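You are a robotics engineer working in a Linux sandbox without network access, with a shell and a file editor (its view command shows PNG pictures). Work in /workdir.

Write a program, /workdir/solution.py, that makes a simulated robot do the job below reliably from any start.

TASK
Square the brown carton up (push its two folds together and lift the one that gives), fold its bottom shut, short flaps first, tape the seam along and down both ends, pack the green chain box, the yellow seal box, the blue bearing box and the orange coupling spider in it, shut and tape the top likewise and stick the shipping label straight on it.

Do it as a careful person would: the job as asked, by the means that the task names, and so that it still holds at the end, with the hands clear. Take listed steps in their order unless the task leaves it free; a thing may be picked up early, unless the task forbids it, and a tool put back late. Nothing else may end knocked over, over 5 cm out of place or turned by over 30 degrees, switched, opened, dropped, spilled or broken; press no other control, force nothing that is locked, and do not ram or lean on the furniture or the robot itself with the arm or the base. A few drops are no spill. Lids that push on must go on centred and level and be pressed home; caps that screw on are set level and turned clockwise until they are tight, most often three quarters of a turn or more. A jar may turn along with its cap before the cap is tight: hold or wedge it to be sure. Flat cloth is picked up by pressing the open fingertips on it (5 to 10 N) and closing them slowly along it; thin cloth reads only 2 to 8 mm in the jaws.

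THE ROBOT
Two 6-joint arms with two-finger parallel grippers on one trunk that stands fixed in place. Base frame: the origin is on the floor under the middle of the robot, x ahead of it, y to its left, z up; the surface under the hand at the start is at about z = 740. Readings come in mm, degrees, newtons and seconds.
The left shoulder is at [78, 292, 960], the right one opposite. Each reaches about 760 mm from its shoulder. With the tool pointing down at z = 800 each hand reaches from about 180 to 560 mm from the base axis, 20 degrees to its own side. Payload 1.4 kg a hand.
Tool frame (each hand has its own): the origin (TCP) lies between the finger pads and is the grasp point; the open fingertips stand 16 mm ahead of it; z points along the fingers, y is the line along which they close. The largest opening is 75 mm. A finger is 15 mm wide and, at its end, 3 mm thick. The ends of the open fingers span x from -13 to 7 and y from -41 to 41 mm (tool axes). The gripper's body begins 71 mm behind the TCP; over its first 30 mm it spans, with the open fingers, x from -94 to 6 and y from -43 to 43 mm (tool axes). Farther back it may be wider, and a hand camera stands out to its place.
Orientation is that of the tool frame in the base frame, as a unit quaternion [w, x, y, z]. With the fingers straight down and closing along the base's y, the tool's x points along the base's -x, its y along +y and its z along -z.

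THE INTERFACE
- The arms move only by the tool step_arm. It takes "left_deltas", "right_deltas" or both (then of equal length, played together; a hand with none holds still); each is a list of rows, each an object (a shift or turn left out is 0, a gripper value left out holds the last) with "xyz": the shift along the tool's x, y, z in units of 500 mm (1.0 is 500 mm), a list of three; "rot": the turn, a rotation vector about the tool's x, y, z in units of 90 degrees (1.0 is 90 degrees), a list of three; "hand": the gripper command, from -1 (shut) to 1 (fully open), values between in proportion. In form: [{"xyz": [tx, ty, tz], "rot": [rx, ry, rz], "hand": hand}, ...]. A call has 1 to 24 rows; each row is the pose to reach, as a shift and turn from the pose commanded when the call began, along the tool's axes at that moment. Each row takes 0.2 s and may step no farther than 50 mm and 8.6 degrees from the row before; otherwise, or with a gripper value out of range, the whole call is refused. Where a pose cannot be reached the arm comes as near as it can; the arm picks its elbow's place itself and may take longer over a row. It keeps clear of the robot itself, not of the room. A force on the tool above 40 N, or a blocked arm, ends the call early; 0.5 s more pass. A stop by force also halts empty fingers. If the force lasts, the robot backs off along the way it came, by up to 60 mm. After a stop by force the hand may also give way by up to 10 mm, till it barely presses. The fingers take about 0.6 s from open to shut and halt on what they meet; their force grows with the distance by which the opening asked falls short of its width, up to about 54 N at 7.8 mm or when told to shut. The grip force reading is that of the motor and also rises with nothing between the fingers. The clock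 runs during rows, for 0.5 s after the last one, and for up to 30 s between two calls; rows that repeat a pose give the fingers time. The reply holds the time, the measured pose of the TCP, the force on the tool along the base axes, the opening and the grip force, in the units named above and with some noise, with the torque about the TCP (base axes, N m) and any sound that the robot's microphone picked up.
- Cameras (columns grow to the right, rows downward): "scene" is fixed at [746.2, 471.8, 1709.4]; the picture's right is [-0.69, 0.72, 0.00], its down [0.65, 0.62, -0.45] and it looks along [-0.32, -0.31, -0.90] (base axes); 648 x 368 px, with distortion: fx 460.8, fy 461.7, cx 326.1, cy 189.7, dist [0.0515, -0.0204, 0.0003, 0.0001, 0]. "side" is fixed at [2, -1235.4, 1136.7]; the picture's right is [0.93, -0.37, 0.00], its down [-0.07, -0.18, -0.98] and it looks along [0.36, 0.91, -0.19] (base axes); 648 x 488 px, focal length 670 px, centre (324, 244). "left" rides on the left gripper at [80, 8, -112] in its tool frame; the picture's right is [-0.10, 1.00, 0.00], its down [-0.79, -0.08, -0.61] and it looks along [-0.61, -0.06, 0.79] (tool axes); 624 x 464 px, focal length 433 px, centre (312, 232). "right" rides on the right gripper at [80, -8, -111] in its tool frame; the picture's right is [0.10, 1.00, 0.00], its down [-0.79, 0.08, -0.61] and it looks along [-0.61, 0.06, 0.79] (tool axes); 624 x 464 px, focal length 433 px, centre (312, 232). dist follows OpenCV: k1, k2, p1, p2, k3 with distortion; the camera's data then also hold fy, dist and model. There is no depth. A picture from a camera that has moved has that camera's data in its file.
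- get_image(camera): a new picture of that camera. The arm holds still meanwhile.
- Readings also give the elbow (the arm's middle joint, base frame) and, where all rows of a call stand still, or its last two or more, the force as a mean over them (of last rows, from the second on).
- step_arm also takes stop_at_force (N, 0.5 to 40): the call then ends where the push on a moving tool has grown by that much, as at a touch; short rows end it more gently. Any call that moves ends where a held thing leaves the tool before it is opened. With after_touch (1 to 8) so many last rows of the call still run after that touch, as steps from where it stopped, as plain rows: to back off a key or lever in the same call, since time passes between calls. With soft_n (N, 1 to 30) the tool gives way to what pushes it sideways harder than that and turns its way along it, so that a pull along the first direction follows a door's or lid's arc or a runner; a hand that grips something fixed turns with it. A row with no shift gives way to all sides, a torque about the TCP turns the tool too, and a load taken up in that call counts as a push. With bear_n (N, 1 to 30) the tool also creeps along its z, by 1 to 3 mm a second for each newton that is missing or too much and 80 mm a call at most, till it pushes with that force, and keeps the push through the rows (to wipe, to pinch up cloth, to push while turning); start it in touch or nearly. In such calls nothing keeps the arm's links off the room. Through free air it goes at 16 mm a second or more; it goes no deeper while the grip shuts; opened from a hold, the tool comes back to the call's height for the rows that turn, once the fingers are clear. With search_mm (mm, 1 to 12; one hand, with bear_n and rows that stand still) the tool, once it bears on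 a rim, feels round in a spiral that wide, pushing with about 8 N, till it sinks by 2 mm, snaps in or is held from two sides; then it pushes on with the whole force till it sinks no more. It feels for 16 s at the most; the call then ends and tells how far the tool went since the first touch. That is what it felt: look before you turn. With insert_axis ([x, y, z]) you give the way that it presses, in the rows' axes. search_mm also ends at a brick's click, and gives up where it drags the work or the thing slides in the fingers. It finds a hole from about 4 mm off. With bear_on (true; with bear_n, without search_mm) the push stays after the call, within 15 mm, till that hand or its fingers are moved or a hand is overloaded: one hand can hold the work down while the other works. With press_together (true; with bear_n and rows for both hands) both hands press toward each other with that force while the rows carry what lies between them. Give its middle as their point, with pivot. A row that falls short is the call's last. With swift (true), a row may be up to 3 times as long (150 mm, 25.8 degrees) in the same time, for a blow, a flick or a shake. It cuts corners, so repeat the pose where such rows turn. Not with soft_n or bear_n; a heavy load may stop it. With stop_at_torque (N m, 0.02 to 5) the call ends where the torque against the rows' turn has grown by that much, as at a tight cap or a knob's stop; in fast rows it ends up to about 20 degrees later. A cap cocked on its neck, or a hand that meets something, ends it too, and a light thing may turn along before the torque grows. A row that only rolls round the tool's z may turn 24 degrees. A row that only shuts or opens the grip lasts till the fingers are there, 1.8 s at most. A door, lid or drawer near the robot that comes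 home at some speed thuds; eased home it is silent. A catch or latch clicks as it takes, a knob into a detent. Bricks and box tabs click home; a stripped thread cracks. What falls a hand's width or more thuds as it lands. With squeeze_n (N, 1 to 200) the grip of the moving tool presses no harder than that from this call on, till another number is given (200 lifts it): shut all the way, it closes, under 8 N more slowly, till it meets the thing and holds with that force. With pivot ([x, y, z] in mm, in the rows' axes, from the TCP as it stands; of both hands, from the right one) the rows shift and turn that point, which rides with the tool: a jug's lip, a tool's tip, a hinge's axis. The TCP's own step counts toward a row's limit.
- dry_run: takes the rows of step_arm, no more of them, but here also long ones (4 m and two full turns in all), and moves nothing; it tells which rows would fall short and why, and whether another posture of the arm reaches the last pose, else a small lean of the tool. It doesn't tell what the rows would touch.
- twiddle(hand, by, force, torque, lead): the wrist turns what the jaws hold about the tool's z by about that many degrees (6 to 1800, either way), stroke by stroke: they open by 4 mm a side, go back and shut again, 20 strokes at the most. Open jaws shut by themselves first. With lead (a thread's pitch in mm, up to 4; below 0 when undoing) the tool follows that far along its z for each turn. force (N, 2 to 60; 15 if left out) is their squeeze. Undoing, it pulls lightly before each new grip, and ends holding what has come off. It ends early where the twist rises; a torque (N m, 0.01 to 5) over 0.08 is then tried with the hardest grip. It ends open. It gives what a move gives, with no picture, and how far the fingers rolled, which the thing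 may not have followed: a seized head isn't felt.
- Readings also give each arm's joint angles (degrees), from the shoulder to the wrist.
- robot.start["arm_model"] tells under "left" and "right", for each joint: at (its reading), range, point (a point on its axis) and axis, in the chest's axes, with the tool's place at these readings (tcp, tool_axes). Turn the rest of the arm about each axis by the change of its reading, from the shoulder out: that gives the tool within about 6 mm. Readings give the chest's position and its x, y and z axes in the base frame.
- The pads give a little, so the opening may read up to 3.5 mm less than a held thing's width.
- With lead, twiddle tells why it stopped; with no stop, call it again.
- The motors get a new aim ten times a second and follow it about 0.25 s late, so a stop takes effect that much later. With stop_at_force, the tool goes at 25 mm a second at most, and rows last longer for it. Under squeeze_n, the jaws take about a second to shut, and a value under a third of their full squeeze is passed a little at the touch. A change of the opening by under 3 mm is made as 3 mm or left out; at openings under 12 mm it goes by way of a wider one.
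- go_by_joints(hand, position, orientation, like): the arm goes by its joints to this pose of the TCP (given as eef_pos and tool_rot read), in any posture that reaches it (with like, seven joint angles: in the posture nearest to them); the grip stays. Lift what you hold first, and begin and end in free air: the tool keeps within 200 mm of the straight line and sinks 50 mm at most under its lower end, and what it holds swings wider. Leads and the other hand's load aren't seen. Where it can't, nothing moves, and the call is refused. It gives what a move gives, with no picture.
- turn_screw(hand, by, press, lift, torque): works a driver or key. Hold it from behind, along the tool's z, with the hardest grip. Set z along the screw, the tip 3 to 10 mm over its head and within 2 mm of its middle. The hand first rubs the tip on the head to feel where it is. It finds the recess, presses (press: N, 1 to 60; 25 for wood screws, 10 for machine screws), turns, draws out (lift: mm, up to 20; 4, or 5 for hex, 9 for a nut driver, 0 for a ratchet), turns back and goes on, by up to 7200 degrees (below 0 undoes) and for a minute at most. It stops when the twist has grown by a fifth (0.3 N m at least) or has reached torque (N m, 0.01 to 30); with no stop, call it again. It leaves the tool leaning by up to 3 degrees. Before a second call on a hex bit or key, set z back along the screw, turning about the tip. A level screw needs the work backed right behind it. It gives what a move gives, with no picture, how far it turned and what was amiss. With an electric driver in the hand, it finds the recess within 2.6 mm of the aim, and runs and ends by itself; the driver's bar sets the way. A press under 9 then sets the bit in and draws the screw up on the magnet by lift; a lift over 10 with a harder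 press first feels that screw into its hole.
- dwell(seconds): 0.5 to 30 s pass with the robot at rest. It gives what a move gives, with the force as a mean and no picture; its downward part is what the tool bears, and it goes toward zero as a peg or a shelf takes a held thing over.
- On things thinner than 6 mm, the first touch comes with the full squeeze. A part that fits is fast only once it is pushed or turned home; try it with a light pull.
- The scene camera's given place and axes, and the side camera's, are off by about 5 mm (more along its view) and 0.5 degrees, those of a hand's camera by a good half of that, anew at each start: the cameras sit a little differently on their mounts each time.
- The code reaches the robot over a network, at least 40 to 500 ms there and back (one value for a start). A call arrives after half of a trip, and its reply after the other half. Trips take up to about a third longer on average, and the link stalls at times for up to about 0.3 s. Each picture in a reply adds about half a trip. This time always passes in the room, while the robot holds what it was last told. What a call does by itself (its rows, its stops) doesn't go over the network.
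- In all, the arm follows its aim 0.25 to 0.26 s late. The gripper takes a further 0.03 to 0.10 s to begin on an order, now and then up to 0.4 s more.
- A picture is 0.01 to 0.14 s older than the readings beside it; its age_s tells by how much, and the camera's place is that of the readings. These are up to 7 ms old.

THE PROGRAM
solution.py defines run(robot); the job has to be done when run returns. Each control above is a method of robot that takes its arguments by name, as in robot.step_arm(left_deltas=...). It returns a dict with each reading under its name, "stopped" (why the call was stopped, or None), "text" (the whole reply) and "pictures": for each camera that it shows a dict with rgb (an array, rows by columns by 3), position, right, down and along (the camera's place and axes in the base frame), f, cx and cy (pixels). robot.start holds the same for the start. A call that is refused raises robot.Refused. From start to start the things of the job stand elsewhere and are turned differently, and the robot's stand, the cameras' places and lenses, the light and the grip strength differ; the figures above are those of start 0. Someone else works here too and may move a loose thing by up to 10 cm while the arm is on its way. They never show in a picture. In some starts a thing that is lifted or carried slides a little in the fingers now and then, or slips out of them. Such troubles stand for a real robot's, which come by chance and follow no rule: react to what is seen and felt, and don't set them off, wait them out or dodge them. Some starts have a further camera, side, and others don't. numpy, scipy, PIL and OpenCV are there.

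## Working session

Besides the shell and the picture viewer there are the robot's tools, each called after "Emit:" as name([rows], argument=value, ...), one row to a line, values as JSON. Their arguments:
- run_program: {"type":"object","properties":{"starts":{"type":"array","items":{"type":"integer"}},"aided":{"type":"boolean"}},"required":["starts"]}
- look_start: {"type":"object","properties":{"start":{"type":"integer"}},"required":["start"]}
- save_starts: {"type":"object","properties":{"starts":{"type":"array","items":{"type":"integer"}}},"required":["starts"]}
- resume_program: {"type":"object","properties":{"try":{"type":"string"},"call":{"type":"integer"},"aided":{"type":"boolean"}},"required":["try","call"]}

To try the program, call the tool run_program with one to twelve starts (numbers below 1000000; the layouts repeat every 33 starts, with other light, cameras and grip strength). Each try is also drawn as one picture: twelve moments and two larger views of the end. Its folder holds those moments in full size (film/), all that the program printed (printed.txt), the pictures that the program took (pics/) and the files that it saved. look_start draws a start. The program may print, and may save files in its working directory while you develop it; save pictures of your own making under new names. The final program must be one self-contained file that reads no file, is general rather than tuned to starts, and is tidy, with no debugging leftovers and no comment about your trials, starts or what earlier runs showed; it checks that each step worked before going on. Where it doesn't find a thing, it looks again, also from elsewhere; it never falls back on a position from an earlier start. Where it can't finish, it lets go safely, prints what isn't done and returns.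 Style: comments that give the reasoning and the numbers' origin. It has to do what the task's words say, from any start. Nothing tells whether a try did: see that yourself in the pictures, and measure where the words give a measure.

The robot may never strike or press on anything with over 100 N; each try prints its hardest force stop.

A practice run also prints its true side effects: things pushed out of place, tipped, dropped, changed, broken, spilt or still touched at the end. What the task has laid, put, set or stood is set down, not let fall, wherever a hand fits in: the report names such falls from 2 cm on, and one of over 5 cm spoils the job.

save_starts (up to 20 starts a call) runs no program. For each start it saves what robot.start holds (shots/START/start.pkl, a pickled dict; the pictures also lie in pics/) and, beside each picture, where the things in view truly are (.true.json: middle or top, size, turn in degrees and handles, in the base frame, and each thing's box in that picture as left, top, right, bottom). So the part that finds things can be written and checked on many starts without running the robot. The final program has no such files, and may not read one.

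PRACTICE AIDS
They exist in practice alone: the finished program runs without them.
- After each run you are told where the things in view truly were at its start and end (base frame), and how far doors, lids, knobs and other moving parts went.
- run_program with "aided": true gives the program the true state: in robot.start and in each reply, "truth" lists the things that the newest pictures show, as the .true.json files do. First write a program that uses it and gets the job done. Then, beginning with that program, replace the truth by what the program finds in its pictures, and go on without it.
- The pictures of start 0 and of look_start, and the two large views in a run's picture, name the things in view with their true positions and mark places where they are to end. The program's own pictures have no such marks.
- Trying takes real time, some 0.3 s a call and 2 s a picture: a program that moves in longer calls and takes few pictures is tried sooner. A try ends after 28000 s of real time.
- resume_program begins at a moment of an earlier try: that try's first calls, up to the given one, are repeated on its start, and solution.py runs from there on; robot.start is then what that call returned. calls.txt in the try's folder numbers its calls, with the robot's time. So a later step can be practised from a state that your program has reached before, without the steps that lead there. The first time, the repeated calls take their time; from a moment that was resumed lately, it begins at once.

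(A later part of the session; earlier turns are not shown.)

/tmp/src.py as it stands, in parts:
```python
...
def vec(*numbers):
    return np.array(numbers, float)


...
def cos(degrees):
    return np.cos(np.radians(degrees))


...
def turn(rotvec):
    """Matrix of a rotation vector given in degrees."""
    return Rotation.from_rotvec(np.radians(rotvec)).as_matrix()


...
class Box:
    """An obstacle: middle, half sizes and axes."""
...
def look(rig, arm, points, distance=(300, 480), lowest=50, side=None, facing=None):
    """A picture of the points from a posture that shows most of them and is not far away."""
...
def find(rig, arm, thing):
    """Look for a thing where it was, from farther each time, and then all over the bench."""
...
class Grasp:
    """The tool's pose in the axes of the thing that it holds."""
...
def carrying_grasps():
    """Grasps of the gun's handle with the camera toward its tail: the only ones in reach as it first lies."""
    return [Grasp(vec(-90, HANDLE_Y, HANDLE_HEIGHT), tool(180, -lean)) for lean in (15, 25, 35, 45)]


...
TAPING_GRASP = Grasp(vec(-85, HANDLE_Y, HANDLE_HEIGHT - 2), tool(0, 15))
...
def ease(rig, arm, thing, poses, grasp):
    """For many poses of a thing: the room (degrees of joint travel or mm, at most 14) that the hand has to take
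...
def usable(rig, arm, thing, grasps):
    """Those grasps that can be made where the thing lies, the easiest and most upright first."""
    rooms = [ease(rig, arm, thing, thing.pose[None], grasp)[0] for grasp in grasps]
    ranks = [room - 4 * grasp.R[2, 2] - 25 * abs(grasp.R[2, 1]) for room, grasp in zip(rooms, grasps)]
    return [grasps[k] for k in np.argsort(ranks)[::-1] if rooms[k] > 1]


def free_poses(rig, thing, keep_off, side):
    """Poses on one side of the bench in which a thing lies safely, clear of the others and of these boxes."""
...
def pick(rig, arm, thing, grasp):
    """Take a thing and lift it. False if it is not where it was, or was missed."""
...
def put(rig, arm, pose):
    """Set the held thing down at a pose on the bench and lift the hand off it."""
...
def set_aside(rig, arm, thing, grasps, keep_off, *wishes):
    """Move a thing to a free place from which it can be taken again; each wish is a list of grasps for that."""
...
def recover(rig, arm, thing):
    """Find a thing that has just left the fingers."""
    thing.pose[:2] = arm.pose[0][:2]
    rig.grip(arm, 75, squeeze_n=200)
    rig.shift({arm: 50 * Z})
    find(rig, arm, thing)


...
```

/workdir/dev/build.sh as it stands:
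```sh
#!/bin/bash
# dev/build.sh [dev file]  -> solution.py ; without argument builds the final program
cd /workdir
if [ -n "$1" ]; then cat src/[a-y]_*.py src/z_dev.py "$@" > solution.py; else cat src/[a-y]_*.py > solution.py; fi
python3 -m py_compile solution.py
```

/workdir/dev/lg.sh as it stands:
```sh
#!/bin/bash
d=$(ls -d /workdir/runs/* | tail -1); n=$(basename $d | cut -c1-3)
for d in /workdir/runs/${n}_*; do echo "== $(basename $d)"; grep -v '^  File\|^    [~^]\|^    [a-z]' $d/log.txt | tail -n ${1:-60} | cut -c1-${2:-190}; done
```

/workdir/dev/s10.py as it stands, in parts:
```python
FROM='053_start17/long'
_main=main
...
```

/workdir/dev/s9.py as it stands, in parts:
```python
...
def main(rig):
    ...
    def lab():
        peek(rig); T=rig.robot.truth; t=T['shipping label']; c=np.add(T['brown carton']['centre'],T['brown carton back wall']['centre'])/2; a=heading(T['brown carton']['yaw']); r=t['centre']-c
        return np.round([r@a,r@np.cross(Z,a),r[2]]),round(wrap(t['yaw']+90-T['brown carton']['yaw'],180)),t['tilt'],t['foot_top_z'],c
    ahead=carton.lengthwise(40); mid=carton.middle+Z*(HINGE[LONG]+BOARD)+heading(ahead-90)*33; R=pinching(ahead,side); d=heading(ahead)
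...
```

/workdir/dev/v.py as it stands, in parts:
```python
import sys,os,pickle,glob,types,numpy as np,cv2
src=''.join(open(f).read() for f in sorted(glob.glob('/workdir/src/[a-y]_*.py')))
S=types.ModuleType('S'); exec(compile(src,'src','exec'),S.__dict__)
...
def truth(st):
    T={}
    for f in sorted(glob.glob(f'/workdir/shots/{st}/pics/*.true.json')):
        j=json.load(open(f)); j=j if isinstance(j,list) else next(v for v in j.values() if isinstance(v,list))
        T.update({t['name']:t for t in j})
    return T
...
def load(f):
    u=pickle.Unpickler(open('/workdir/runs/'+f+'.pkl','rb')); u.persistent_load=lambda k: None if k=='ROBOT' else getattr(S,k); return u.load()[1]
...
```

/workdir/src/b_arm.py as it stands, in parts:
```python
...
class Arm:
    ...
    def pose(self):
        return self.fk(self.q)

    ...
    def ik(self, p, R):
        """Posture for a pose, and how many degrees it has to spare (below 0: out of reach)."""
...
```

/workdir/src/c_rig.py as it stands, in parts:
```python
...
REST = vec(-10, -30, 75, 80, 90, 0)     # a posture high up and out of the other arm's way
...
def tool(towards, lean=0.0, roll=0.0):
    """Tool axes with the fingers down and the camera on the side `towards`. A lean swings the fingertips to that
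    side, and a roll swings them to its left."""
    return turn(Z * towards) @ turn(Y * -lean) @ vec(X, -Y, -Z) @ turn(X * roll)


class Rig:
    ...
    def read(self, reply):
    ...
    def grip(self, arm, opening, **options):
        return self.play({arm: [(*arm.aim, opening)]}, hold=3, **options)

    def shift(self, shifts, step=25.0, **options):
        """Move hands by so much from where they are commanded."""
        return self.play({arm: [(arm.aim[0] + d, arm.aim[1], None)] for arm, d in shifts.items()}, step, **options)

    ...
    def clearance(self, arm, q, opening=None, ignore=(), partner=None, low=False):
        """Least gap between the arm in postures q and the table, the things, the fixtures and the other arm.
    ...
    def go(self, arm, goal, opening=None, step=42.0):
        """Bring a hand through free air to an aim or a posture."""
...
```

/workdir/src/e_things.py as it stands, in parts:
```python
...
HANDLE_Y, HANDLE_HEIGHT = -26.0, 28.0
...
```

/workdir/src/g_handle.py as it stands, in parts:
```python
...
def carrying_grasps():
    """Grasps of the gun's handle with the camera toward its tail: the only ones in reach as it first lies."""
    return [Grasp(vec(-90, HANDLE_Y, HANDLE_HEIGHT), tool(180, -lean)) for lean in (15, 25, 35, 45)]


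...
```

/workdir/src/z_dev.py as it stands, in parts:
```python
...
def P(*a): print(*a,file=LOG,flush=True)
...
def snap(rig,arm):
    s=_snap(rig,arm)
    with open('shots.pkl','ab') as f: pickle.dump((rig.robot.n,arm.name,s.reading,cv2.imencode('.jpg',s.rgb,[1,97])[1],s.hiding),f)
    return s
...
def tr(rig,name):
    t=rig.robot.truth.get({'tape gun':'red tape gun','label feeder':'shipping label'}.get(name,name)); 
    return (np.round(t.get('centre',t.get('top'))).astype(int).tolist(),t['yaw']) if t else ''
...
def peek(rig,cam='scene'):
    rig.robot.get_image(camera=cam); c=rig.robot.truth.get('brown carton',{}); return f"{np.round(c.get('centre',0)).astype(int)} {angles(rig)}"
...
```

Emit:
resume_program(try="053_start17", call=648, aided=true)

```text
start 17: the program ran to its end; ended at 1158 s after 11 calls; force stops 0; side effects: none; picture: runs/058_start17/film.png
truly, at the start (base frame, mm): brown carton middle [461.0, 97.0, 742.0], turned -66.0 degrees; green chain box middle [470.0, 394.0, 752.0], turned 174.0 degrees; brown carton inside top [421.0, 79.0, 818.0], turned -66.0 degrees; yellow seal box middle [598.0, 308.0, 755.0], turned -13.0 degrees; blue bearing box middle [627.0, 459.0, 750.0], turned -10.0 degrees; orange coupling spider middle [653.0, 94.0, 749.0], turned -169.0 degrees; shipping label middle [478.0, -413.0, 815.0], turned -58.0 degrees; brown carton back bottom flap middle [442.0, -76.0, 751.0], turned to 0.0 degrees (shut 90.0, open 0.0); brown carton front bottom flap middle [380.0, 61.0, 742.0], turned to 0.0 degrees (shut 90.0, open 0.0); brown carton left bottom flap middle [371.0, 90.0, 748.0], turned to 0.0 degrees (shut 90.0, open 0.0); brown carton right bottom flap middle [458.0, -102.0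, 744.0], turned to -0.0 degrees (shut 90.0, open 0.0); brown carton back wall middle [523.0, -39.0, 751.0], turned to 178.0 degrees (shut 90.0, open 0.0); brown carton left wall middle [449.0, 125.0, 748.0], turned to 2.0 degrees (shut 90.0, open 0.0); red tape gun middle [506.0, -234.0, 769.0], turned -2.0 degrees; brown carton back top flap middle [604.0, -2.0, 751.0], turned to 0.0 degrees (shut 90.0, open 0.0); brown carton left top flap middle [526.0, 160.0, 748.0], turned to 0.0 degrees (shut 90.0, open 0.0)
truly, at the end (base frame, mm): brown carton middle [482.0, 94.0, 792.0], turned -23.0 degrees; green chain box middle [421.0, -11.0, 759.0], turned -26.0 degrees; blue bearing box middle [451.0, 47.0, 786.0], turned 67.0 degrees; orange coupling spider middle [462.0, 37.0, 804.0], turned 40.0 degrees; shipping label middle [478.0, -413.0, 815.0], turned -58.0 degrees; red tape gun middle [615.0, -395.0, 769.0], turned -69.0 degrees; label feeder middle [500.0, -399.0, 777.0], turned -58.0 degrees; brown carton right wall middle [553.0, -19.0, 792.0], turned to 88.4 degrees (shut 90.0, open 0.0); brown carton back wall middle [426.0, -49.0, 792.0], turned to 91.6 degrees (shut 90.0, open 0.0); brown carton right top flap middle [517.0, -5.0, 838.0], turned to 91.9 degrees (shut 90.0, open 0.0); brown carton right bottom flap middle [517.0, -5.0, 745.0], turned to 89.7 degrees (shut 90.0, open 0.0); brown carton back top flap middle [438.0, -22.0, 868.0], turned to 50.1 degrees (shut 90.0, open 0.0); brown carton back bottom flap middle [441.0, -14.0, 742.0], turned to 90.0 degrees (shut 90.0, open 0.0); brown carton front top flap middle [471.0, 68.0, 868.0], turned to 49.5 degrees (shut 90.0, open 0.0)
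truly, parts that move: brown carton back bottom flap turns from 90 (shut) to 0 (open) degrees: 0 at the start, 0 to 90 on the way, 90 at the end; brown carton front bottom flap turns from 90 (shut) to 0 (open) degrees: 0 at the start, 0 to 0 on the way, 0 at the end; brown carton left bottom flap turns from 90 (shut) to 0 (open) degrees: 0 at the start, 0 to 0 on the way, 0 at the end; brown carton right bottom flap turns from 90 (shut) to 0 (open) degrees: -0 at the start, -0 to 89.7 on the way, 89.7 at the end; brown carton back wall turns from 90 (shut) to 0 (open) degrees: 178 at the start, 91.6 to 178 on the way, 91.6 at the end; brown carton left wall turns from 90 (shut) to 0 (open) degrees: 2 at the start, 2 to 88.4 on the way, 88.4 at the end; brown carton back top flap turns from 90 (shut) to 0 (open) degrees: 0 at the start, 0 to 50.1 on the way, 50.1 at the end; brown carton left top flap turns from 90 (shut) to 0 (open) degrees: 0 at the start, 0 to 91.5 on the way, 91.5 at the end
```

```bash
cd /workdir && dev/lg.sh 30 200
```

```text
== 058_start17
   sight 651 tape g True 0.72 [ 631.9 -438.2  -70.4] ([629, -401, 769], -70.0)
 ! 658 main/take_gun/pick/shift stopped in row 4 (right hand): the held thing left the tool; the comma {'stopped in row 4 (right hand)': 'the held thing left the tool; the commanded pose is now the me
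^^^^^^^^^^^
           ~~~~~~~~~^^^^^^^^^^^^^^^^^^^^^^^^^^^^^^^^^^^^^^^^^^^^^^^^^^^^^^^^^^^^^^^^^^^^^^^^^^^^^^^^^^^^^^^^^^^
<run_path>.Slipped: the tape gun slipped out of the fingers

MARK crash 659 t=1158 real=14
```

```bash
cd /workdir && tail -5 runs/058_start17/trace.txt | cut -c1-330; cat runs/058_start17/printed.txt; echo; grep -l "left the tool" runs/*/trace.txt runs/*/log.txt 2>/dev/null | tr '\n' ' '; echo; grep -h "left the tool" runs/0[2-5]*/trace.txt | cut -c1-150; echo; for d in runs/*; do n=$(grep -c "pick/shift" $d/trace.txt 2>/dev/null); [ "${n:-0}" -gt 0 ] && echo -n "$(basename $d):$n "; done
```

```text
655 1153 main/take_gun/pick/settle/move L[ 257  339 1240] F[ 0 -1  1] g74 R[ 595 -360  794] F[0 0 2] g49  
656 1154 main/take_gun/pick/move L[ 257  339 1240] F[ 0 -1  2] g74 R[ 599 -359  777] F[0 2 4] g49  
657 1156 main/take_gun/pick/grip L[ 257  339 1240] F[ 0 -1  1] g74 R[ 597 -359  776] F[-2  0  4] g22  
658 1157 main/take_gun/pick/shift L[ 257  339 1240] F[ 0 -1  1] g74 R[ 594 -358  827] F[ 0  0 -1] g0 stopped in row 4 (right hand): the held thing left the tool; the commanded pose is now the measured one {'stopped in row 4 (right hand)': 'the held thing left the tool; the commanded pose is now the measured one'}
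659 1158 mark/wait L[ 257  339 1240] F[0 0 1] g74 R[ 594 -358  826] F[ 1  0 -1] g0  

runs/028_start1/trace.txt runs/053_start17/trace.txt runs/057_start17/trace.txt runs/058_start17/trace.txt runs/028_start1/log.txt runs/053_start17/log.txt runs/057_start17/log.txt runs/058_start17/log.txt 
308 395 step L[386  59 938] F[0 1 6] g58 R[ 400 -155 1091] F[ 0  1 -1] g0 stopped in row 2 (right hand): the held thing left the tool; the commanded p
586 1034 main/fold_short_flaps/move L[426 121 833] F[1 0 2] g8 R[422 -63 834] F[0 0 2] g16 stopped in row 4 (right hand): the held thing left the tool
659 1161 main/main/attempt/tape_seam/srun/go L[ 257  339 1239] F[0 0 0] g74 R[ 672 -453 1153] F[-1  1 -2] g0 stopped in row 15 (right hand): the held 
658 1157 main/take_gun/pick/shift L[ 257  339 1240] F[ 0 -1  1] g74 R[ 594 -358  827] F[ 0  0 -1] g0 stopped in row 4 (right hand): the held thing lef

036_start17:4 036_start24:2 046_start17:1 051_start17:5 052_start17:5 053_start17:1 057_start17:1 058_start17:1 
```

```bash
cd /workdir && cat > dev/s11.py <<'E'
FROM='058_start17/crash'
def main(rig):
    arm=rig.right; gun=rig.gun
    rig.grip(arm,49,squeeze_n=200); rig.shift({arm:40*Z}); find(rig,arm,gun)
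    for k,dz in enumerate((0,4,-3,8,0,4)):
        g=Grasp(TAPING_GRASP.p+Z*dz,TAPING_GRASP.R)
        try:
            if not pick(rig,arm,gun,g): P('nopick',ease(rig,arm,gun,gun.pose[None],g)); continue
            snap(rig,arm); peek(rig); P(dz,'held',arm.opening,rig.reply['right_grip_force'],tr(rig,'tape gun'),rig.robot.truth['red tape gun'].get('tilt'),rig.robot.truth['red tape gun'].get('foot_top_z'))
            for _ in range(2): rig.shift({arm:40*Z},40); rig.shift({arm:-40*Z},40)
            snap(rig,arm); peek(rig); P(dz,'shaken',arm.opening,tr(rig,'tape gun'),rig.robot.truth['red tape gun'].get('tilt'),rig.robot.truth['red tape gun'].get('foot_top_z'))
            if k==0: look(rig,rig.left,np.array([arm.pose[0]]),(300,600),10); rig.go(rig.left,REST)
            put(rig,arm,vec(632,-432,-68))
        except Slipped as e:
            P(dz,e); recover(rig,arm,gun)
E
dev/build.sh dev/s11.py
```

```text
(no output)
```

Emit:
resume_program(try="058_start17", call=659, aided=true)

```text
start 17: the program ran to its end; ended at 1175 s after 16 calls; force stops 0; side effects: none; picture: runs/059_start17/film.png
truly, at the start (base frame, mm): brown carton middle [461.0, 97.0, 742.0], turned -66.0 degrees; green chain box middle [470.0, 394.0, 752.0], turned 174.0 degrees; brown carton inside top [421.0, 79.0, 818.0], turned -66.0 degrees; yellow seal box middle [598.0, 308.0, 755.0], turned -13.0 degrees; blue bearing box middle [627.0, 459.0, 750.0], turned -10.0 degrees; orange coupling spider middle [653.0, 94.0, 749.0], turned -169.0 degrees; shipping label middle [478.0, -413.0, 815.0], turned -58.0 degrees; brown carton back bottom flap middle [442.0, -76.0, 751.0], turned to 0.0 degrees (shut 90.0, open 0.0); brown carton front bottom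 flap middle [380.0, 61.0, 742.0], turned to 0.0 degrees (shut 90.0, open 0.0); brown carton left bottom flap middle [371.0, 90.0, 748.0], turned to 0.0 degrees (shut 90.0, open 0.0); brown carton right bottom flap middle [458.0, -102.0, 744.0], turned to -0.0 degrees (shut 90.0, open 0.0); brown carton back wall middle [523.0, -39.0, 751.0], turned to 178.0 degrees (shut 90.0, open 0.0); brown carton left wall middle [449.0, 125.0, 748.0], turned to 2.0 degrees (shut 90.0, open 0.0); red tape gun middle [506.0, -234.0, 769.0], turned -2.0 degrees; brown carton back top flap middle [604.0, -2.0, 751.0], turned to 0.0 degrees (shut 90.0, open 0.0); brown carton left top flap middle [526.0, 160.0, 748.0], turned to 0.0 degrees (shut 90.0, open 0.0)
truly, at the end (base frame, mm): brown carton middle [482.0, 94.0, 792.0], turned -23.0 degrees; green chain box middle [421.0, -11.0, 759.0], turned -26.0 degrees; blue bearing box middle [451.0, 47.0, 786.0], turned 67.0 degrees; orange coupling spider middle [462.0, 37.0, 804.0], turned 40.0 degrees; shipping label middle [478.0, -413.0, 815.0], turned -58.0 degrees; label feeder middle [500.0, -399.0, 777.0], turned -58.0 degrees; red tape gun middle [618.0, -387.0, 769.0], turned -58.0 degrees; brown carton back top flap middle [438.0, -22.0, 868.0], turned to 50.1 degrees (shut 90.0, open 0.0); brown carton right top flap middle [517.0, -5.0, 838.0], turned to 91.9 degrees (shut 90.0, open 0.0); brown carton back wall middle [426.0, -49.0, 792.0], turned to 91.6 degrees (shut 90.0, open 0.0); brown carton right wall middle [553.0, -19.0, 792.0], turned to 88.4 degrees (shut 90.0, open 0.0); brown carton right bottom flap middle [517.0, -5.0, 745.0], turned to 89.7 degrees (shut 90.0, open 0.0); brown carton back bottom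 flap middle [441.0, -14.0, 742.0], turned to 90.0 degrees (shut 90.0, open 0.0); brown carton front top flap middle [471.0, 68.0, 868.0], turned to 49.5 degrees (shut 90.0, open 0.0); brown carton left top flap middle [391.0, 50.0, 838.0], turned to 91.5 degrees (shut 90.0, open 0.0)
truly, parts that move: brown carton back bottom flap turns from 90 (shut) to 0 (open) degrees: 0 at the start, 0 to 90 on the way, 90 at the end; brown carton front bottom flap turns from 90 (shut) to 0 (open) degrees: 0 at the start, 0 to 0 on the way, 0 at the end; brown carton left bottom flap turns from 90 (shut) to 0 (open) degrees: 0 at the start, 0 to 0 on the way, 0 at the end; brown carton right bottom flap turns from 90 (shut) to 0 (open) degrees: -0 at the start, -0 to 89.7 on the way, 89.7 at the end; brown carton back wall turns from 90 (shut) to 0 (open) degrees: 178 at the start, 91.6 to 178 on the way, 91.6 at the end; brown carton left wall turns from 90 (shut) to 0 (open) degrees: 2 at the start, 2 to 88.4 on the way, 88.4 at the end; brown carton back top flap turns from 90 (shut) to 0 (open) degrees: 0 at the start, 0 to 50.1 on the way, 50.1 at the end; brown carton left top flap turns from 90 (shut) to 0 (open) degrees: 0 at the start, 0 to 91.5 on the way, 91.5 at the end
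```

```bash
cd /workdir && dev/lg.sh 50 150 | grep -v "sight\|put "; grep "pick/grip\|pick/shift" runs/059_start17/trace.txt | cut -d' ' -f1,3,8- | sed 's/.*R\[/R[/' | cut -c1-50 | paste - -
```

```text
== 059_start17
   pick 665 tape g False g75
nopick [-2.7]
   pick 667 tape g False g75
nopick [-3.3]
   pick 669 tape g False g75
nopick [-3.2]
   pick 671 tape g False g75
nopick [-3.2]
   pick 673 tape g False g75
nopick [-3.4]
   pick 675 tape g False g75
nopick [-3.3]
```

```bash
cd /workdir && python3 - <<'E'
s=open('dev/s11.py').read()
s=s.replace("        try:\n","        try:\n            if ease(rig,arm,gun,gun.pose[None],TAPING_GRASP)[0]<4: set_aside(rig,arm,gun,carrying_grasps(),[Box(rig.bench.spot,(190,230,100))],[TAPING_GRASP])\n")
s=s.replace("put(rig,arm,vec(632,-432,-68))","put(rig,arm,gun.pose.copy())").replace("(0,4,-3,8,0,4)","(0,4,-3,8,0,4,0)")
open('dev/s11.py','w').write(s)
E
dev/build.sh dev/s11.py
```

```text
(no output)
```

Emit:
resume_program(try="058_start17", call=659, aided=true)

```text
start 17: the program ran to its end; ended at 1165 s after 5 calls; force stops 0; side effects: none; picture: runs/060_start17/film.png
truly, at the start (base frame, mm): brown carton middle [461.0, 97.0, 742.0], turned -66.0 degrees; green chain box middle [470.0, 394.0, 752.0], turned 174.0 degrees; brown carton inside top [421.0, 79.0, 818.0], turned -66.0 degrees; yellow seal box middle [598.0, 308.0, 755.0], turned -13.0 degrees; blue bearing box middle [627.0, 459.0, 750.0], turned -10.0 degrees; orange coupling spider middle [653.0, 94.0, 749.0], turned -169.0 degrees; shipping label middle [478.0, -413.0, 815.0], turned -58.0 degrees; brown carton back bottom flap middle [442.0, -76.0, 751.0], turned to 0.0 degrees (shut 90.0, open 0.0); brown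 carton front bottom flap middle [380.0, 61.0, 742.0], turned to 0.0 degrees (shut 90.0, open 0.0); brown carton left bottom flap middle [371.0, 90.0, 748.0], turned to 0.0 degrees (shut 90.0, open 0.0); brown carton right bottom flap middle [458.0, -102.0, 744.0], turned to -0.0 degrees (shut 90.0, open 0.0); brown carton back wall middle [523.0, -39.0, 751.0], turned to 178.0 degrees (shut 90.0, open 0.0); brown carton left wall middle [449.0, 125.0, 748.0], turned to 2.0 degrees (shut 90.0, open 0.0); red tape gun middle [506.0, -234.0, 769.0], turned -2.0 degrees; brown carton back top flap middle [604.0, -2.0, 751.0], turned to 0.0 degrees (shut 90.0, open 0.0); brown carton left top flap middle [526.0, 160.0, 748.0], turned to 0.0 degrees (shut 90.0, open 0.0)
truly, at the end (base frame, mm): brown carton middle [482.0, 94.0, 792.0], turned -23.0 degrees; green chain box middle [421.0, -11.0, 759.0], turned -26.0 degrees; shipping label middle [478.0, -413.0, 815.0], turned -58.0 degrees; label feeder middle [500.0, -399.0, 777.0], turned -58.0 degrees; red tape gun middle [618.0, -387.0, 769.0], turned -58.0 degrees; brown carton back top flap middle [438.0, -22.0, 868.0], turned to 50.1 degrees (shut 90.0, open 0.0); brown carton right top flap middle [517.0, -5.0, 838.0], turned to 91.9 degrees (shut 90.0, open 0.0); brown carton right wall middle [553.0, -19.0, 792.0], turned to 88.4 degrees (shut 90.0, open 0.0); brown carton back wall middle [426.0, -49.0, 792.0], turned to 91.6 degrees (shut 90.0, open 0.0); brown carton front top flap middle [471.0, 68.0, 868.0], turned to 49.5 degrees (shut 90.0, open 0.0)
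truly, parts that move: brown carton back bottom flap turns from 90 (shut) to 0 (open) degrees: 0 at the start, 0 to 0 on the way, 0 at the end; brown carton front bottom flap turns from 90 (shut) to 0 (open) degrees: 0 at the start, 0 to 0 on the way, 0 at the end; brown carton left bottom flap turns from 90 (shut) to 0 (open) degrees: 0 at the start, 0 to 0 on the way, 0 at the end; brown carton right bottom flap turns from 90 (shut) to 0 (open) degrees: -0 at the start, -0 to -0 on the way, -0 at the end; brown carton back wall turns from 90 (shut) to 0 (open) degrees: 178 at the start, 91.6 to 178 on the way, 91.6 at the end; brown carton left wall turns from 90 (shut) to 0 (open) degrees: 2 at the start, 2 to 2 on the way, 2 at the end; brown carton back top flap turns from 90 (shut) to 0 (open) degrees: 0 at the start, 0 to 50.1 on the way, 50.1 at the end; brown carton left top flap turns from 90 (shut) to 0 (open) degrees: 0 at the start, 0 to 91.5 on the way, 91.5 at the end
```

```bash
cd /workdir && dev/lg.sh 70 130 | grep -v "sight\|pick .* True" ; grep "pick/grip\|pick/shift" runs/060_start17/trace.txt | sed 's/.*R\[/R[/' | cut -c1-40 | paste - -
```

```text
== 060_start17
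Traceback (most recent call last):
<run_path>.Trouble: the tape gun could not be moved aside

MARK crash 664 t=1165 real=7
```

```bash
cd /workdir && python3 - <<'E'
def sub(f,a,b,n=1):
    s=open('/workdir/src/'+f).read(); assert s.count(a)>=1,(f,a); s=s.replace(a,b) if n==0 else s.replace(a,b,n); open('/workdir/src/'+f,'w').write(s)
sub('g_handle.py','''    """Grasps of the gun's handle with the camera toward its tail: the only ones in reach as it first lies."""
    return [Grasp(vec(-90, HANDLE_Y, HANDLE_HEIGHT), tool(180, -lean)) for lean in (15, 25, 35, 45)]
''','''    """Grasps of the gun's handle, as near to its weight as the roll allows, with the camera toward either end."""
    return [Grasp(vec(-88 + min(lean, 0) * 0.8, HANDLE_Y, HANDLE_HEIGHT - 2), tool(towards, lean * cos(towards)))
            for lean in (15, 25, 35, 45, 0, -15, -30) for towards in (180, 0)]
''')
E
dev/build.sh dev/s11.py
```

```text
(no output)
```

Emit:
resume_program(try="058_start17", call=659, aided=true)

```text
start 17: the program ran to its end; ended at 1165 s after 5 calls; force stops 0; side effects: none; picture: runs/061_start17/film.png
truly, at the start (base frame, mm): brown carton middle [461.0, 97.0, 742.0], turned -66.0 degrees; green chain box middle [470.0, 394.0, 752.0], turned 174.0 degrees; brown carton inside top [421.0, 79.0, 818.0], turned -66.0 degrees; yellow seal box middle [598.0, 308.0, 755.0], turned -13.0 degrees; blue bearing box middle [627.0, 459.0, 750.0], turned -10.0 degrees; orange coupling spider middle [653.0, 94.0, 749.0], turned -169.0 degrees; shipping label middle [478.0, -413.0, 815.0], turned -58.0 degrees; brown carton back bottom flap middle [442.0, -76.0, 751.0], turned to 0.0 degrees (shut 90.0, open 0.0); brown carton front bottom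 flap middle [380.0, 61.0, 742.0], turned to 0.0 degrees (shut 90.0, open 0.0); brown carton left bottom flap middle [371.0, 90.0, 748.0], turned to 0.0 degrees (shut 90.0, open 0.0); brown carton right bottom flap middle [458.0, -102.0, 744.0], turned to -0.0 degrees (shut 90.0, open 0.0); brown carton back wall middle [523.0, -39.0, 751.0], turned to 178.0 degrees (shut 90.0, open 0.0); brown carton left wall middle [449.0, 125.0, 748.0], turned to 2.0 degrees (shut 90.0, open 0.0); red tape gun middle [506.0, -234.0, 769.0], turned -2.0 degrees; brown carton back top flap middle [604.0, -2.0, 751.0], turned to 0.0 degrees (shut 90.0, open 0.0); brown carton left top flap middle [526.0, 160.0, 748.0], turned to 0.0 degrees (shut 90.0, open 0.0)
truly, at the end (base frame, mm): brown carton middle [482.0, 94.0, 792.0], turned -23.0 degrees; green chain box middle [421.0, -11.0, 759.0], turned -26.0 degrees; shipping label middle [478.0, -413.0, 815.0], turned -58.0 degrees; label feeder middle [500.0, -399.0, 777.0], turned -58.0 degrees; red tape gun middle [618.0, -387.0, 769.0], turned -58.0 degrees; brown carton back top flap middle [438.0, -22.0, 868.0], turned to 50.1 degrees (shut 90.0, open 0.0); brown carton right top flap middle [517.0, -5.0, 838.0], turned to 91.9 degrees (shut 90.0, open 0.0); brown carton right wall middle [553.0, -19.0, 792.0], turned to 88.4 degrees (shut 90.0, open 0.0); brown carton back wall middle [426.0, -49.0, 792.0], turned to 91.6 degrees (shut 90.0, open 0.0); brown carton front top flap middle [471.0, 68.0, 868.0], turned to 49.5 degrees (shut 90.0, open 0.0)
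truly, parts that move: brown carton back bottom flap turns from 90 (shut) to 0 (open) degrees: 0 at the start, 0 to 0 on the way, 0 at the end; brown carton front bottom flap turns from 90 (shut) to 0 (open) degrees: 0 at the start, 0 to 0 on the way, 0 at the end; brown carton left bottom flap turns from 90 (shut) to 0 (open) degrees: 0 at the start, 0 to 0 on the way, 0 at the end; brown carton right bottom flap turns from 90 (shut) to 0 (open) degrees: -0 at the start, -0 to -0 on the way, -0 at the end; brown carton back wall turns from 90 (shut) to 0 (open) degrees: 178 at the start, 91.6 to 178 on the way, 91.6 at the end; brown carton left wall turns from 90 (shut) to 0 (open) degrees: 2 at the start, 2 to 2 on the way, 2 at the end; brown carton back top flap turns from 90 (shut) to 0 (open) degrees: 0 at the start, 0 to 50.1 on the way, 50.1 at the end; brown carton left top flap turns from 90 (shut) to 0 (open) degrees: 0 at the start, 0 to 91.5 on the way, 91.5 at the end
```

```bash
cd /workdir && dev/lg.sh 70 130 | grep -v "sight\|pick .* True" ; grep "pick/grip\|pick/shift" runs/061_start17/trace.txt | sed 's/.*R\[/R[/' | cut -c1-40 | paste - -
```

```text
== 061_start17
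Traceback (most recent call last):
<run_path>.Trouble: the tape gun could not be moved aside

MARK crash 664 t=1165 real=7
```

```bash
cd /workdir/dev && grep -n "def load\|def shots" -A8 v.py | head -30; cat > t17.py <<'E'
from v import *
n,rig,T=load('061_start17/crash'); arm=rig.right; gun=rig.gun
print(gun.pose,vars(rig.bench),rig.feeder.pose)
def why(g,pose):
    ax=S.turn(S.Z*pose[2]); p=S.vec(*pose[:2],740)+ax@g.p
    q,sp=arm.ik(np.stack([p,p+60*S.Z]),np.stack([ax@g.R]*2)); return sp.round(),rig.clearance(arm,q,49,[gun],S.REST,low=True).round(),q[0].round()
for g in S.carrying_grasps()+[S.TAPING_GRASP]: print(g.R[:,2].round(1),g.R[0,0].round(1),*why(g,gun.pose))
poses=S.free_poses(rig,gun,[S.Box(rig.bench.spot,(190,230,100))],-1); print(len(poses))
e=S.ease(rig,arm,gun,poses,S.TAPING_GRASP); k=np.argsort(-e)[:400:40]; print((e>4).sum(),(e>10).sum()); print(np.c_[poses[k],e[k]])
E
python3 t17.py
```

```text
61:def load(f):
62-    u=pickle.Unpickler(open('/workdir/runs/'+f+'.pkl','rb')); u.persistent_load=lambda k: None if k=='ROBOT' else getattr(S,k); return u.load()[1]
63:def shots(d,rig):
64-    return {n:S.Shot(getattr(rig,h),q,cv2.imdecode(j,1),hid) for n,h,q,j,hid in pk(f'/workdir/runs/{d}/shots.pkl')}Traceback (most recent call last):
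  File "/workdir/dev/t17.py", line 2, in <module>
    n,rig,T=load('061_start17/crash'); arm=rig.right; gun=rig.gun
    ^^^^^^^
TypeError: cannot unpack non-iterable Rig object
```

```bash
cd /workdir/dev && sed -i 's/n,rig,T=load/rig=load/' t17.py && python3 t17.py
```

```text
[ 628.5 -423.2  -58.8] {'front': np.float64(315.0), 'right': np.float64(-565.0), 'left': np.float64(670.0), 'spot': array([435.,  20., 740.])} [ 460. -420.   36.]
[ 0.3 -0.  -1. ] -1.0 [38. 28.] [-24.   1.] [ -7.  61.  61.  50. 101.  51.]
[ 0.3  0.  -1. ] 1.0 [-3. -3.] [-21.   1.] [   2.   53.   83.   38.  102. -121.]
[ 0.4 -0.  -0.9] -0.9 [51. 41.] [-24.   1.] [ -4.  55.  74.  37. 110.  52.]
[ 0.4  0.  -0.9] 0.9 [-1. -1.] [-20.   1.] [   4.   52.   90.   28.  112. -119.]
[ 0.6 -0.  -0.8] -0.8 [60. 52.] [-23.   1.] [ -1.  51.  84.  26. 118.  52.]
[ 0.6  0.  -0.8] 0.8 [-1. -1.] [-20.   1.] [   7.   52.   95.   18.  121. -119.]
[ 0.7 -0.  -0.7] -0.7 [51. 51.] [-22.   1.] [  2.  49.  92.  14. 127.  51.]
[ 0.7  0.  -0.7] 0.7 [-2. -2.] [-20.  -6.] [   9.   54.   99.    7.  130. -120.]
[ 0.  0. -1.] -1.0 [ 4. -6.] [-25.  -3.] [-11.  79.  27.  75.  90.  48.]
[ 0.  0. -1.] 1.0 [-6. -6.] [-22.   1.] [  -3.   58.   68.   55.   90. -124.]
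[-0.3  0.  -1. ] -1.0 [-29. -36.] [-43. -12.] [-13.  88.  14.  90.  79.  45.]
[-0.3  0.  -1. ] 1.0 [-10. -10.] [-22.   2.] [  -6.   66.   51.   73.   78. -128.]
[-0.5  0.  -0.9] -0.9 [-59. -62.] [-59.  -5.] [-15.  91.  14.  99.  69.  40.]
[-0.5  0.  -0.9] 0.9 [-16. -20.] [-26.  -8.] [  -9.   86.   14.  102.   67. -134.]
[ 0.3  0.  -1. ] 1.0 [-3. -3.] [-21.   0.] [   1.   53.   82.   38.  102. -121.]
2807
29 10
[[ 640.  -390.   -70.    14. ]
 [ 610.  -480.    30.     2.2]
 [ 670.  -390.    40.    -3.7]
 [ 685.  -435.    30.    -6.4]
 [ 715.  -405.   -60.    -8.6]
 [ 655.  -435.    40.   -11.8]
 [ 715.  -255.    40.   -14.1]
 [ 730.  -345.    30.   -17. ]
 [ 700.  -360.   -40.   -19.4]
 [ 730.  -495.   -50.   -21.5]]
```

```bash
cd /workdir/dev && cat > t17.py <<'E'
from v import *
rig=load('061_start17/crash'); arm=rig.right; gun=rig.gun
for ko in (230,170,130):
    poses=S.free_poses(rig,gun,[S.Box(rig.bench.spot,(150,ko,100))],-1)
    e=S.ease(rig,arm,gun,poses,S.TAPING_GRASP); c=np.max([S.ease(rig,arm,gun,poses,g) for g in S.carrying_grasps()[0:8:2]],0)
    print(ko,len(poses),(e>4).sum(),(e>13).sum(),(np.minimum(e,c)>13).sum()); print(poses[np.minimum(e,c)>13][::4].astype(int).tolist())
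E
python3 t17.py
```

```text
230 3209 29 5 5
[[625, -390, -70], [580, -495, 40]]
170 4183 75 13 12
[[625, -330, -70], [655, -360, -70], [640, -390, -70]]
130 5207 145 33 26
[[385, -195, -30], [595, -285, -60], [625, -300, -70], [625, -315, -70], [640, -345, -70], [655, -375, -70], [625, -405, -70]]
```

```bash
cd /workdir && cat > dev/s11.py <<'E'
FROM='053_start17/long'
def main(rig):
    rig.doubts=[]; rig.gun,rig.feeder,*_,rig.carton=rig.things; arm=rig.right; gun=rig.gun
    for t in rig.things: t.home=None
    rig.go(rig.left,REST)
    def st():
        peek(rig); t=rig.robot.truth['red tape gun']; return arm.opening,rig.reply['right_grip_force'],t['centre'],t['yaw'],t.get('tilt'),t.get('foot_top_z')
    for k,dz in enumerate((-6,0,4,-3,8,0,4,0)):
        g=Grasp(TAPING_GRASP.p+Z*dz,TAPING_GRASP.R)
        try:
            if not usable(rig,arm,gun,[TAPING_GRASP]): set_aside(rig,arm,gun,carrying_grasps(),[Box(rig.bench.spot,(150,150,100))],[TAPING_GRASP])
            if not pick(rig,arm,gun,g): P('nopick',ease(rig,arm,gun,gun.pose[None],g)); continue
            snap(rig,arm); P(dz,'held',*st())
            if k:
                for _ in range(2): rig.shift({arm:40*Z},40); rig.shift({arm:-40*Z},40)
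                snap(rig,arm); P(dz,'moved',*st())
            if k==1: look(rig,rig.left,np.array([arm.pose[0]]),(300,600),10); rig.go(rig.left,REST)
            put(rig,arm,vec(628,-320,-70))
        except Slipped as e:
            P(dz,e); recover(rig,arm,gun)
E
dev/build.sh dev/s11.py
```

```text
(no output)
```

Emit:
resume_program(try="053_start17", call=648, aided=true)

```text
start 17: the program ran to its end; ended at 1330 s after 171 calls; force stops 0; side effects: none; picture: runs/062_start17/film.png
truly, at the start (base frame, mm): brown carton middle [461.0, 97.0, 742.0], turned -66.0 degrees; green chain box middle [470.0, 394.0, 752.0], turned 174.0 degrees; brown carton inside top [421.0, 79.0, 818.0], turned -66.0 degrees; yellow seal box middle [598.0, 308.0, 755.0], turned -13.0 degrees; blue bearing box middle [627.0, 459.0, 750.0], turned -10.0 degrees; orange coupling spider middle [653.0, 94.0, 749.0], turned -169.0 degrees; shipping label middle [478.0, -413.0, 815.0], turned -58.0 degrees; brown carton back bottom flap middle [442.0, -76.0, 751.0], turned to 0.0 degrees (shut 90.0, open 0.0); brown carton front bottom flap middle [380.0, 61.0, 742.0], turned to 0.0 degrees (shut 90.0, open 0.0); brown carton left bottom flap middle [371.0, 90.0, 748.0], turned to 0.0 degrees (shut 90.0, open 0.0); brown carton right bottom flap middle [458.0, -102.0, 744.0], turned to -0.0 degrees (shut 90.0, open 0.0); brown carton back wall middle [523.0, -39.0, 751.0], turned to 178.0 degrees (shut 90.0, open 0.0); brown carton left wall middle [449.0, 125.0, 748.0], turned to 2.0 degrees (shut 90.0, open 0.0); red tape gun middle [506.0, -234.0, 769.0], turned -2.0 degrees; brown carton back top flap middle [604.0, -2.0, 751.0], turned to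 0.0 degrees (shut 90.0, open 0.0); brown carton left top flap middle [526.0, 160.0, 748.0], turned to 0.0 degrees (shut 90.0, open 0.0)
truly, at the end (base frame, mm): brown carton middle [482.0, 94.0, 792.0], turned -23.0 degrees; green chain box middle [421.0, -11.0, 759.0], turned -26.0 degrees; shipping label middle [478.0, -413.0, 815.0], turned -58.0 degrees; red tape gun middle [619.0, -286.0, 769.0], turned -70.0 degrees; label feeder middle [500.0, -399.0, 777.0], turned -58.0 degrees; brown carton right wall middle [553.0, -19.0, 792.0], turned to 88.4 degrees (shut 90.0, open 0.0); brown carton right top flap middle [517.0, -5.0, 838.0], turned to 91.9 degrees (shut 90.0, open 0.0); brown carton back wall middle [426.0, -49.0, 792.0], turned to 91.6 degrees (shut 90.0, open 0.0); brown carton back top flap middle [438.0, -22.0, 868.0], turned to 50.1 degrees (shut 90.0, open 0.0); brown carton front top flap middle [471.0, 68.0, 868.0], turned to 49.5 degrees (shut 90.0, open 0.0); brown carton left top flap middle [391.0, 50.0, 838.0], turned to 91.5 degrees (shut 90.0, open 0.0); brown carton left wall middle [355.0, 64.0, 792.0], turned to 88.4 degrees (shut 90.0, open 0.0); carton leaflet middle [882.0, 59.0, 873.0], turned -98.0 degrees
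truly, parts that move: brown carton back bottom flap turns from 90 (shut) to 0 (open) degrees: 0 at the start, 0 to 90 on the way, 90 at the end; brown carton front bottom flap turns from 90 (shut) to 0 (open) degrees: 0 at the start, 0 to 0 on the way, 0 at the end; brown carton left bottom flap turns from 90 (shut) to 0 (open) degrees: 0 at the start, 0 to 0 on the way, 0 at the end; brown carton right bottom flap turns from 90 (shut) to 0 (open) degrees: -0 at the start, -0 to 89.7 on the way, 89.7 at the end; brown carton back wall turns from 90 (shut) to 0 (open) degrees: 178 at the start, 91.6 to 178 on the way, 91.6 at the end; brown carton left wall turns from 90 (shut) to 0 (open) degrees: 2 at the start, 2 to 88.4 on the way, 88.4 at the end; brown carton back top flap turns from 90 (shut) to 0 (open) degrees: 0 at the start, 0 to 50.1 on the way, 50.1 at the end; brown carton left top flap turns from 90 (shut) to 0 (open) degrees: 0 at the start, 0 to 91.5 on the way, 91.5 at the end
```

```bash
cd /workdir && dev/lg.sh 70 130 | grep -v "sight\|pick .* True\|put " ; grep "pick/grip\|pick/shift" runs/062_start17/trace.txt | sed 's/.*R\[/R[/' | cut -c1-40 | paste - -
```

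```text
== 062_start17
   pick 658 tape g False g49
nopick [5.]
0 held 21.8 58.7 [622.0, -395.0, 812.0] -70.0 3 [774.0, 850.0]
0 moved 21.8 59.2 [621.0, -395.0, 816.0] -70.0 3 [778.0, 854.0]
4 held 21.8 59.2 [610.0, -280.0, 812.0] -71.0 3 [775.0, 849.0]
4 moved 21.8 59.5 [608.0, -280.0, 818.0] -71.0 3 [781.0, 856.0]
-3 held 21.8 58.8 [605.0, -280.0, 812.0] -70.0 3 [774.0, 850.0]
-3 moved 21.8 59.1 [606.0, -279.0, 818.0] -70.0 3 [779.0, 856.0]
8 held 21.8 58.7 [606.0, -281.0, 813.0] -69.0 3 [776.0, 850.0]
8 moved 21.8 59.0 [606.0, -279.0, 819.0] -69.0 3 [781.0, 857.0]
0 held 21.8 58.7 [604.0, -279.0, 815.0] -69.0 3 [778.0, 852.0]
0 moved 21.8 58.8 [605.0, -278.0, 822.0] -69.0 3 [785.0, 860.0]
4 held 21.8 58.9 [607.0, -280.0, 812.0] -69.0 3 [776.0, 849.0]
4 moved 21.8 58.8 [607.0, -279.0, 816.0] -70.0 3 [779.0, 854.0]
0 held 21.8 58.6 [606.0, -280.0, 814.0] -68.0 3 [777.0, 851.0]
0 moved 21.8 58.9 [606.0, -279.0, 818.0] -68.0 3 [780.0, 855.0]
R[ 600 -358  772] F[2 3 6] g49  	R[ 602 -360  773] F[-3 -1  3] g22  
R[ 595 -354  822] F[ 3  0 -5] g22  	R[ 589 -238  775] F[4 2 4] g22  
R[ 586 -233  823] F[-2 -1 -4] g22  	R[ 585 -239  767] F[1 0 0] g22  
R[ 578 -234  815] F[-2 -1 -6] g22  	R[ 584 -241  777] F[-3 -1  0] g22  
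R[ 578 -237  826] F[ 0 -1 -5] g22  	R[ 583 -238  772] F[-3 -2  0] g22  
R[ 577 -234  822] F[-3 -1 -4] g22  	R[ 586 -237  774] F[4 1 4] g22  
R[ 580 -233  823] F[ 0  0 -5] g22  	R[ 582 -237  771] F[0 0 0] g22  
R[ 576 -232  822] F[ 5  3 -6] g22  	
```

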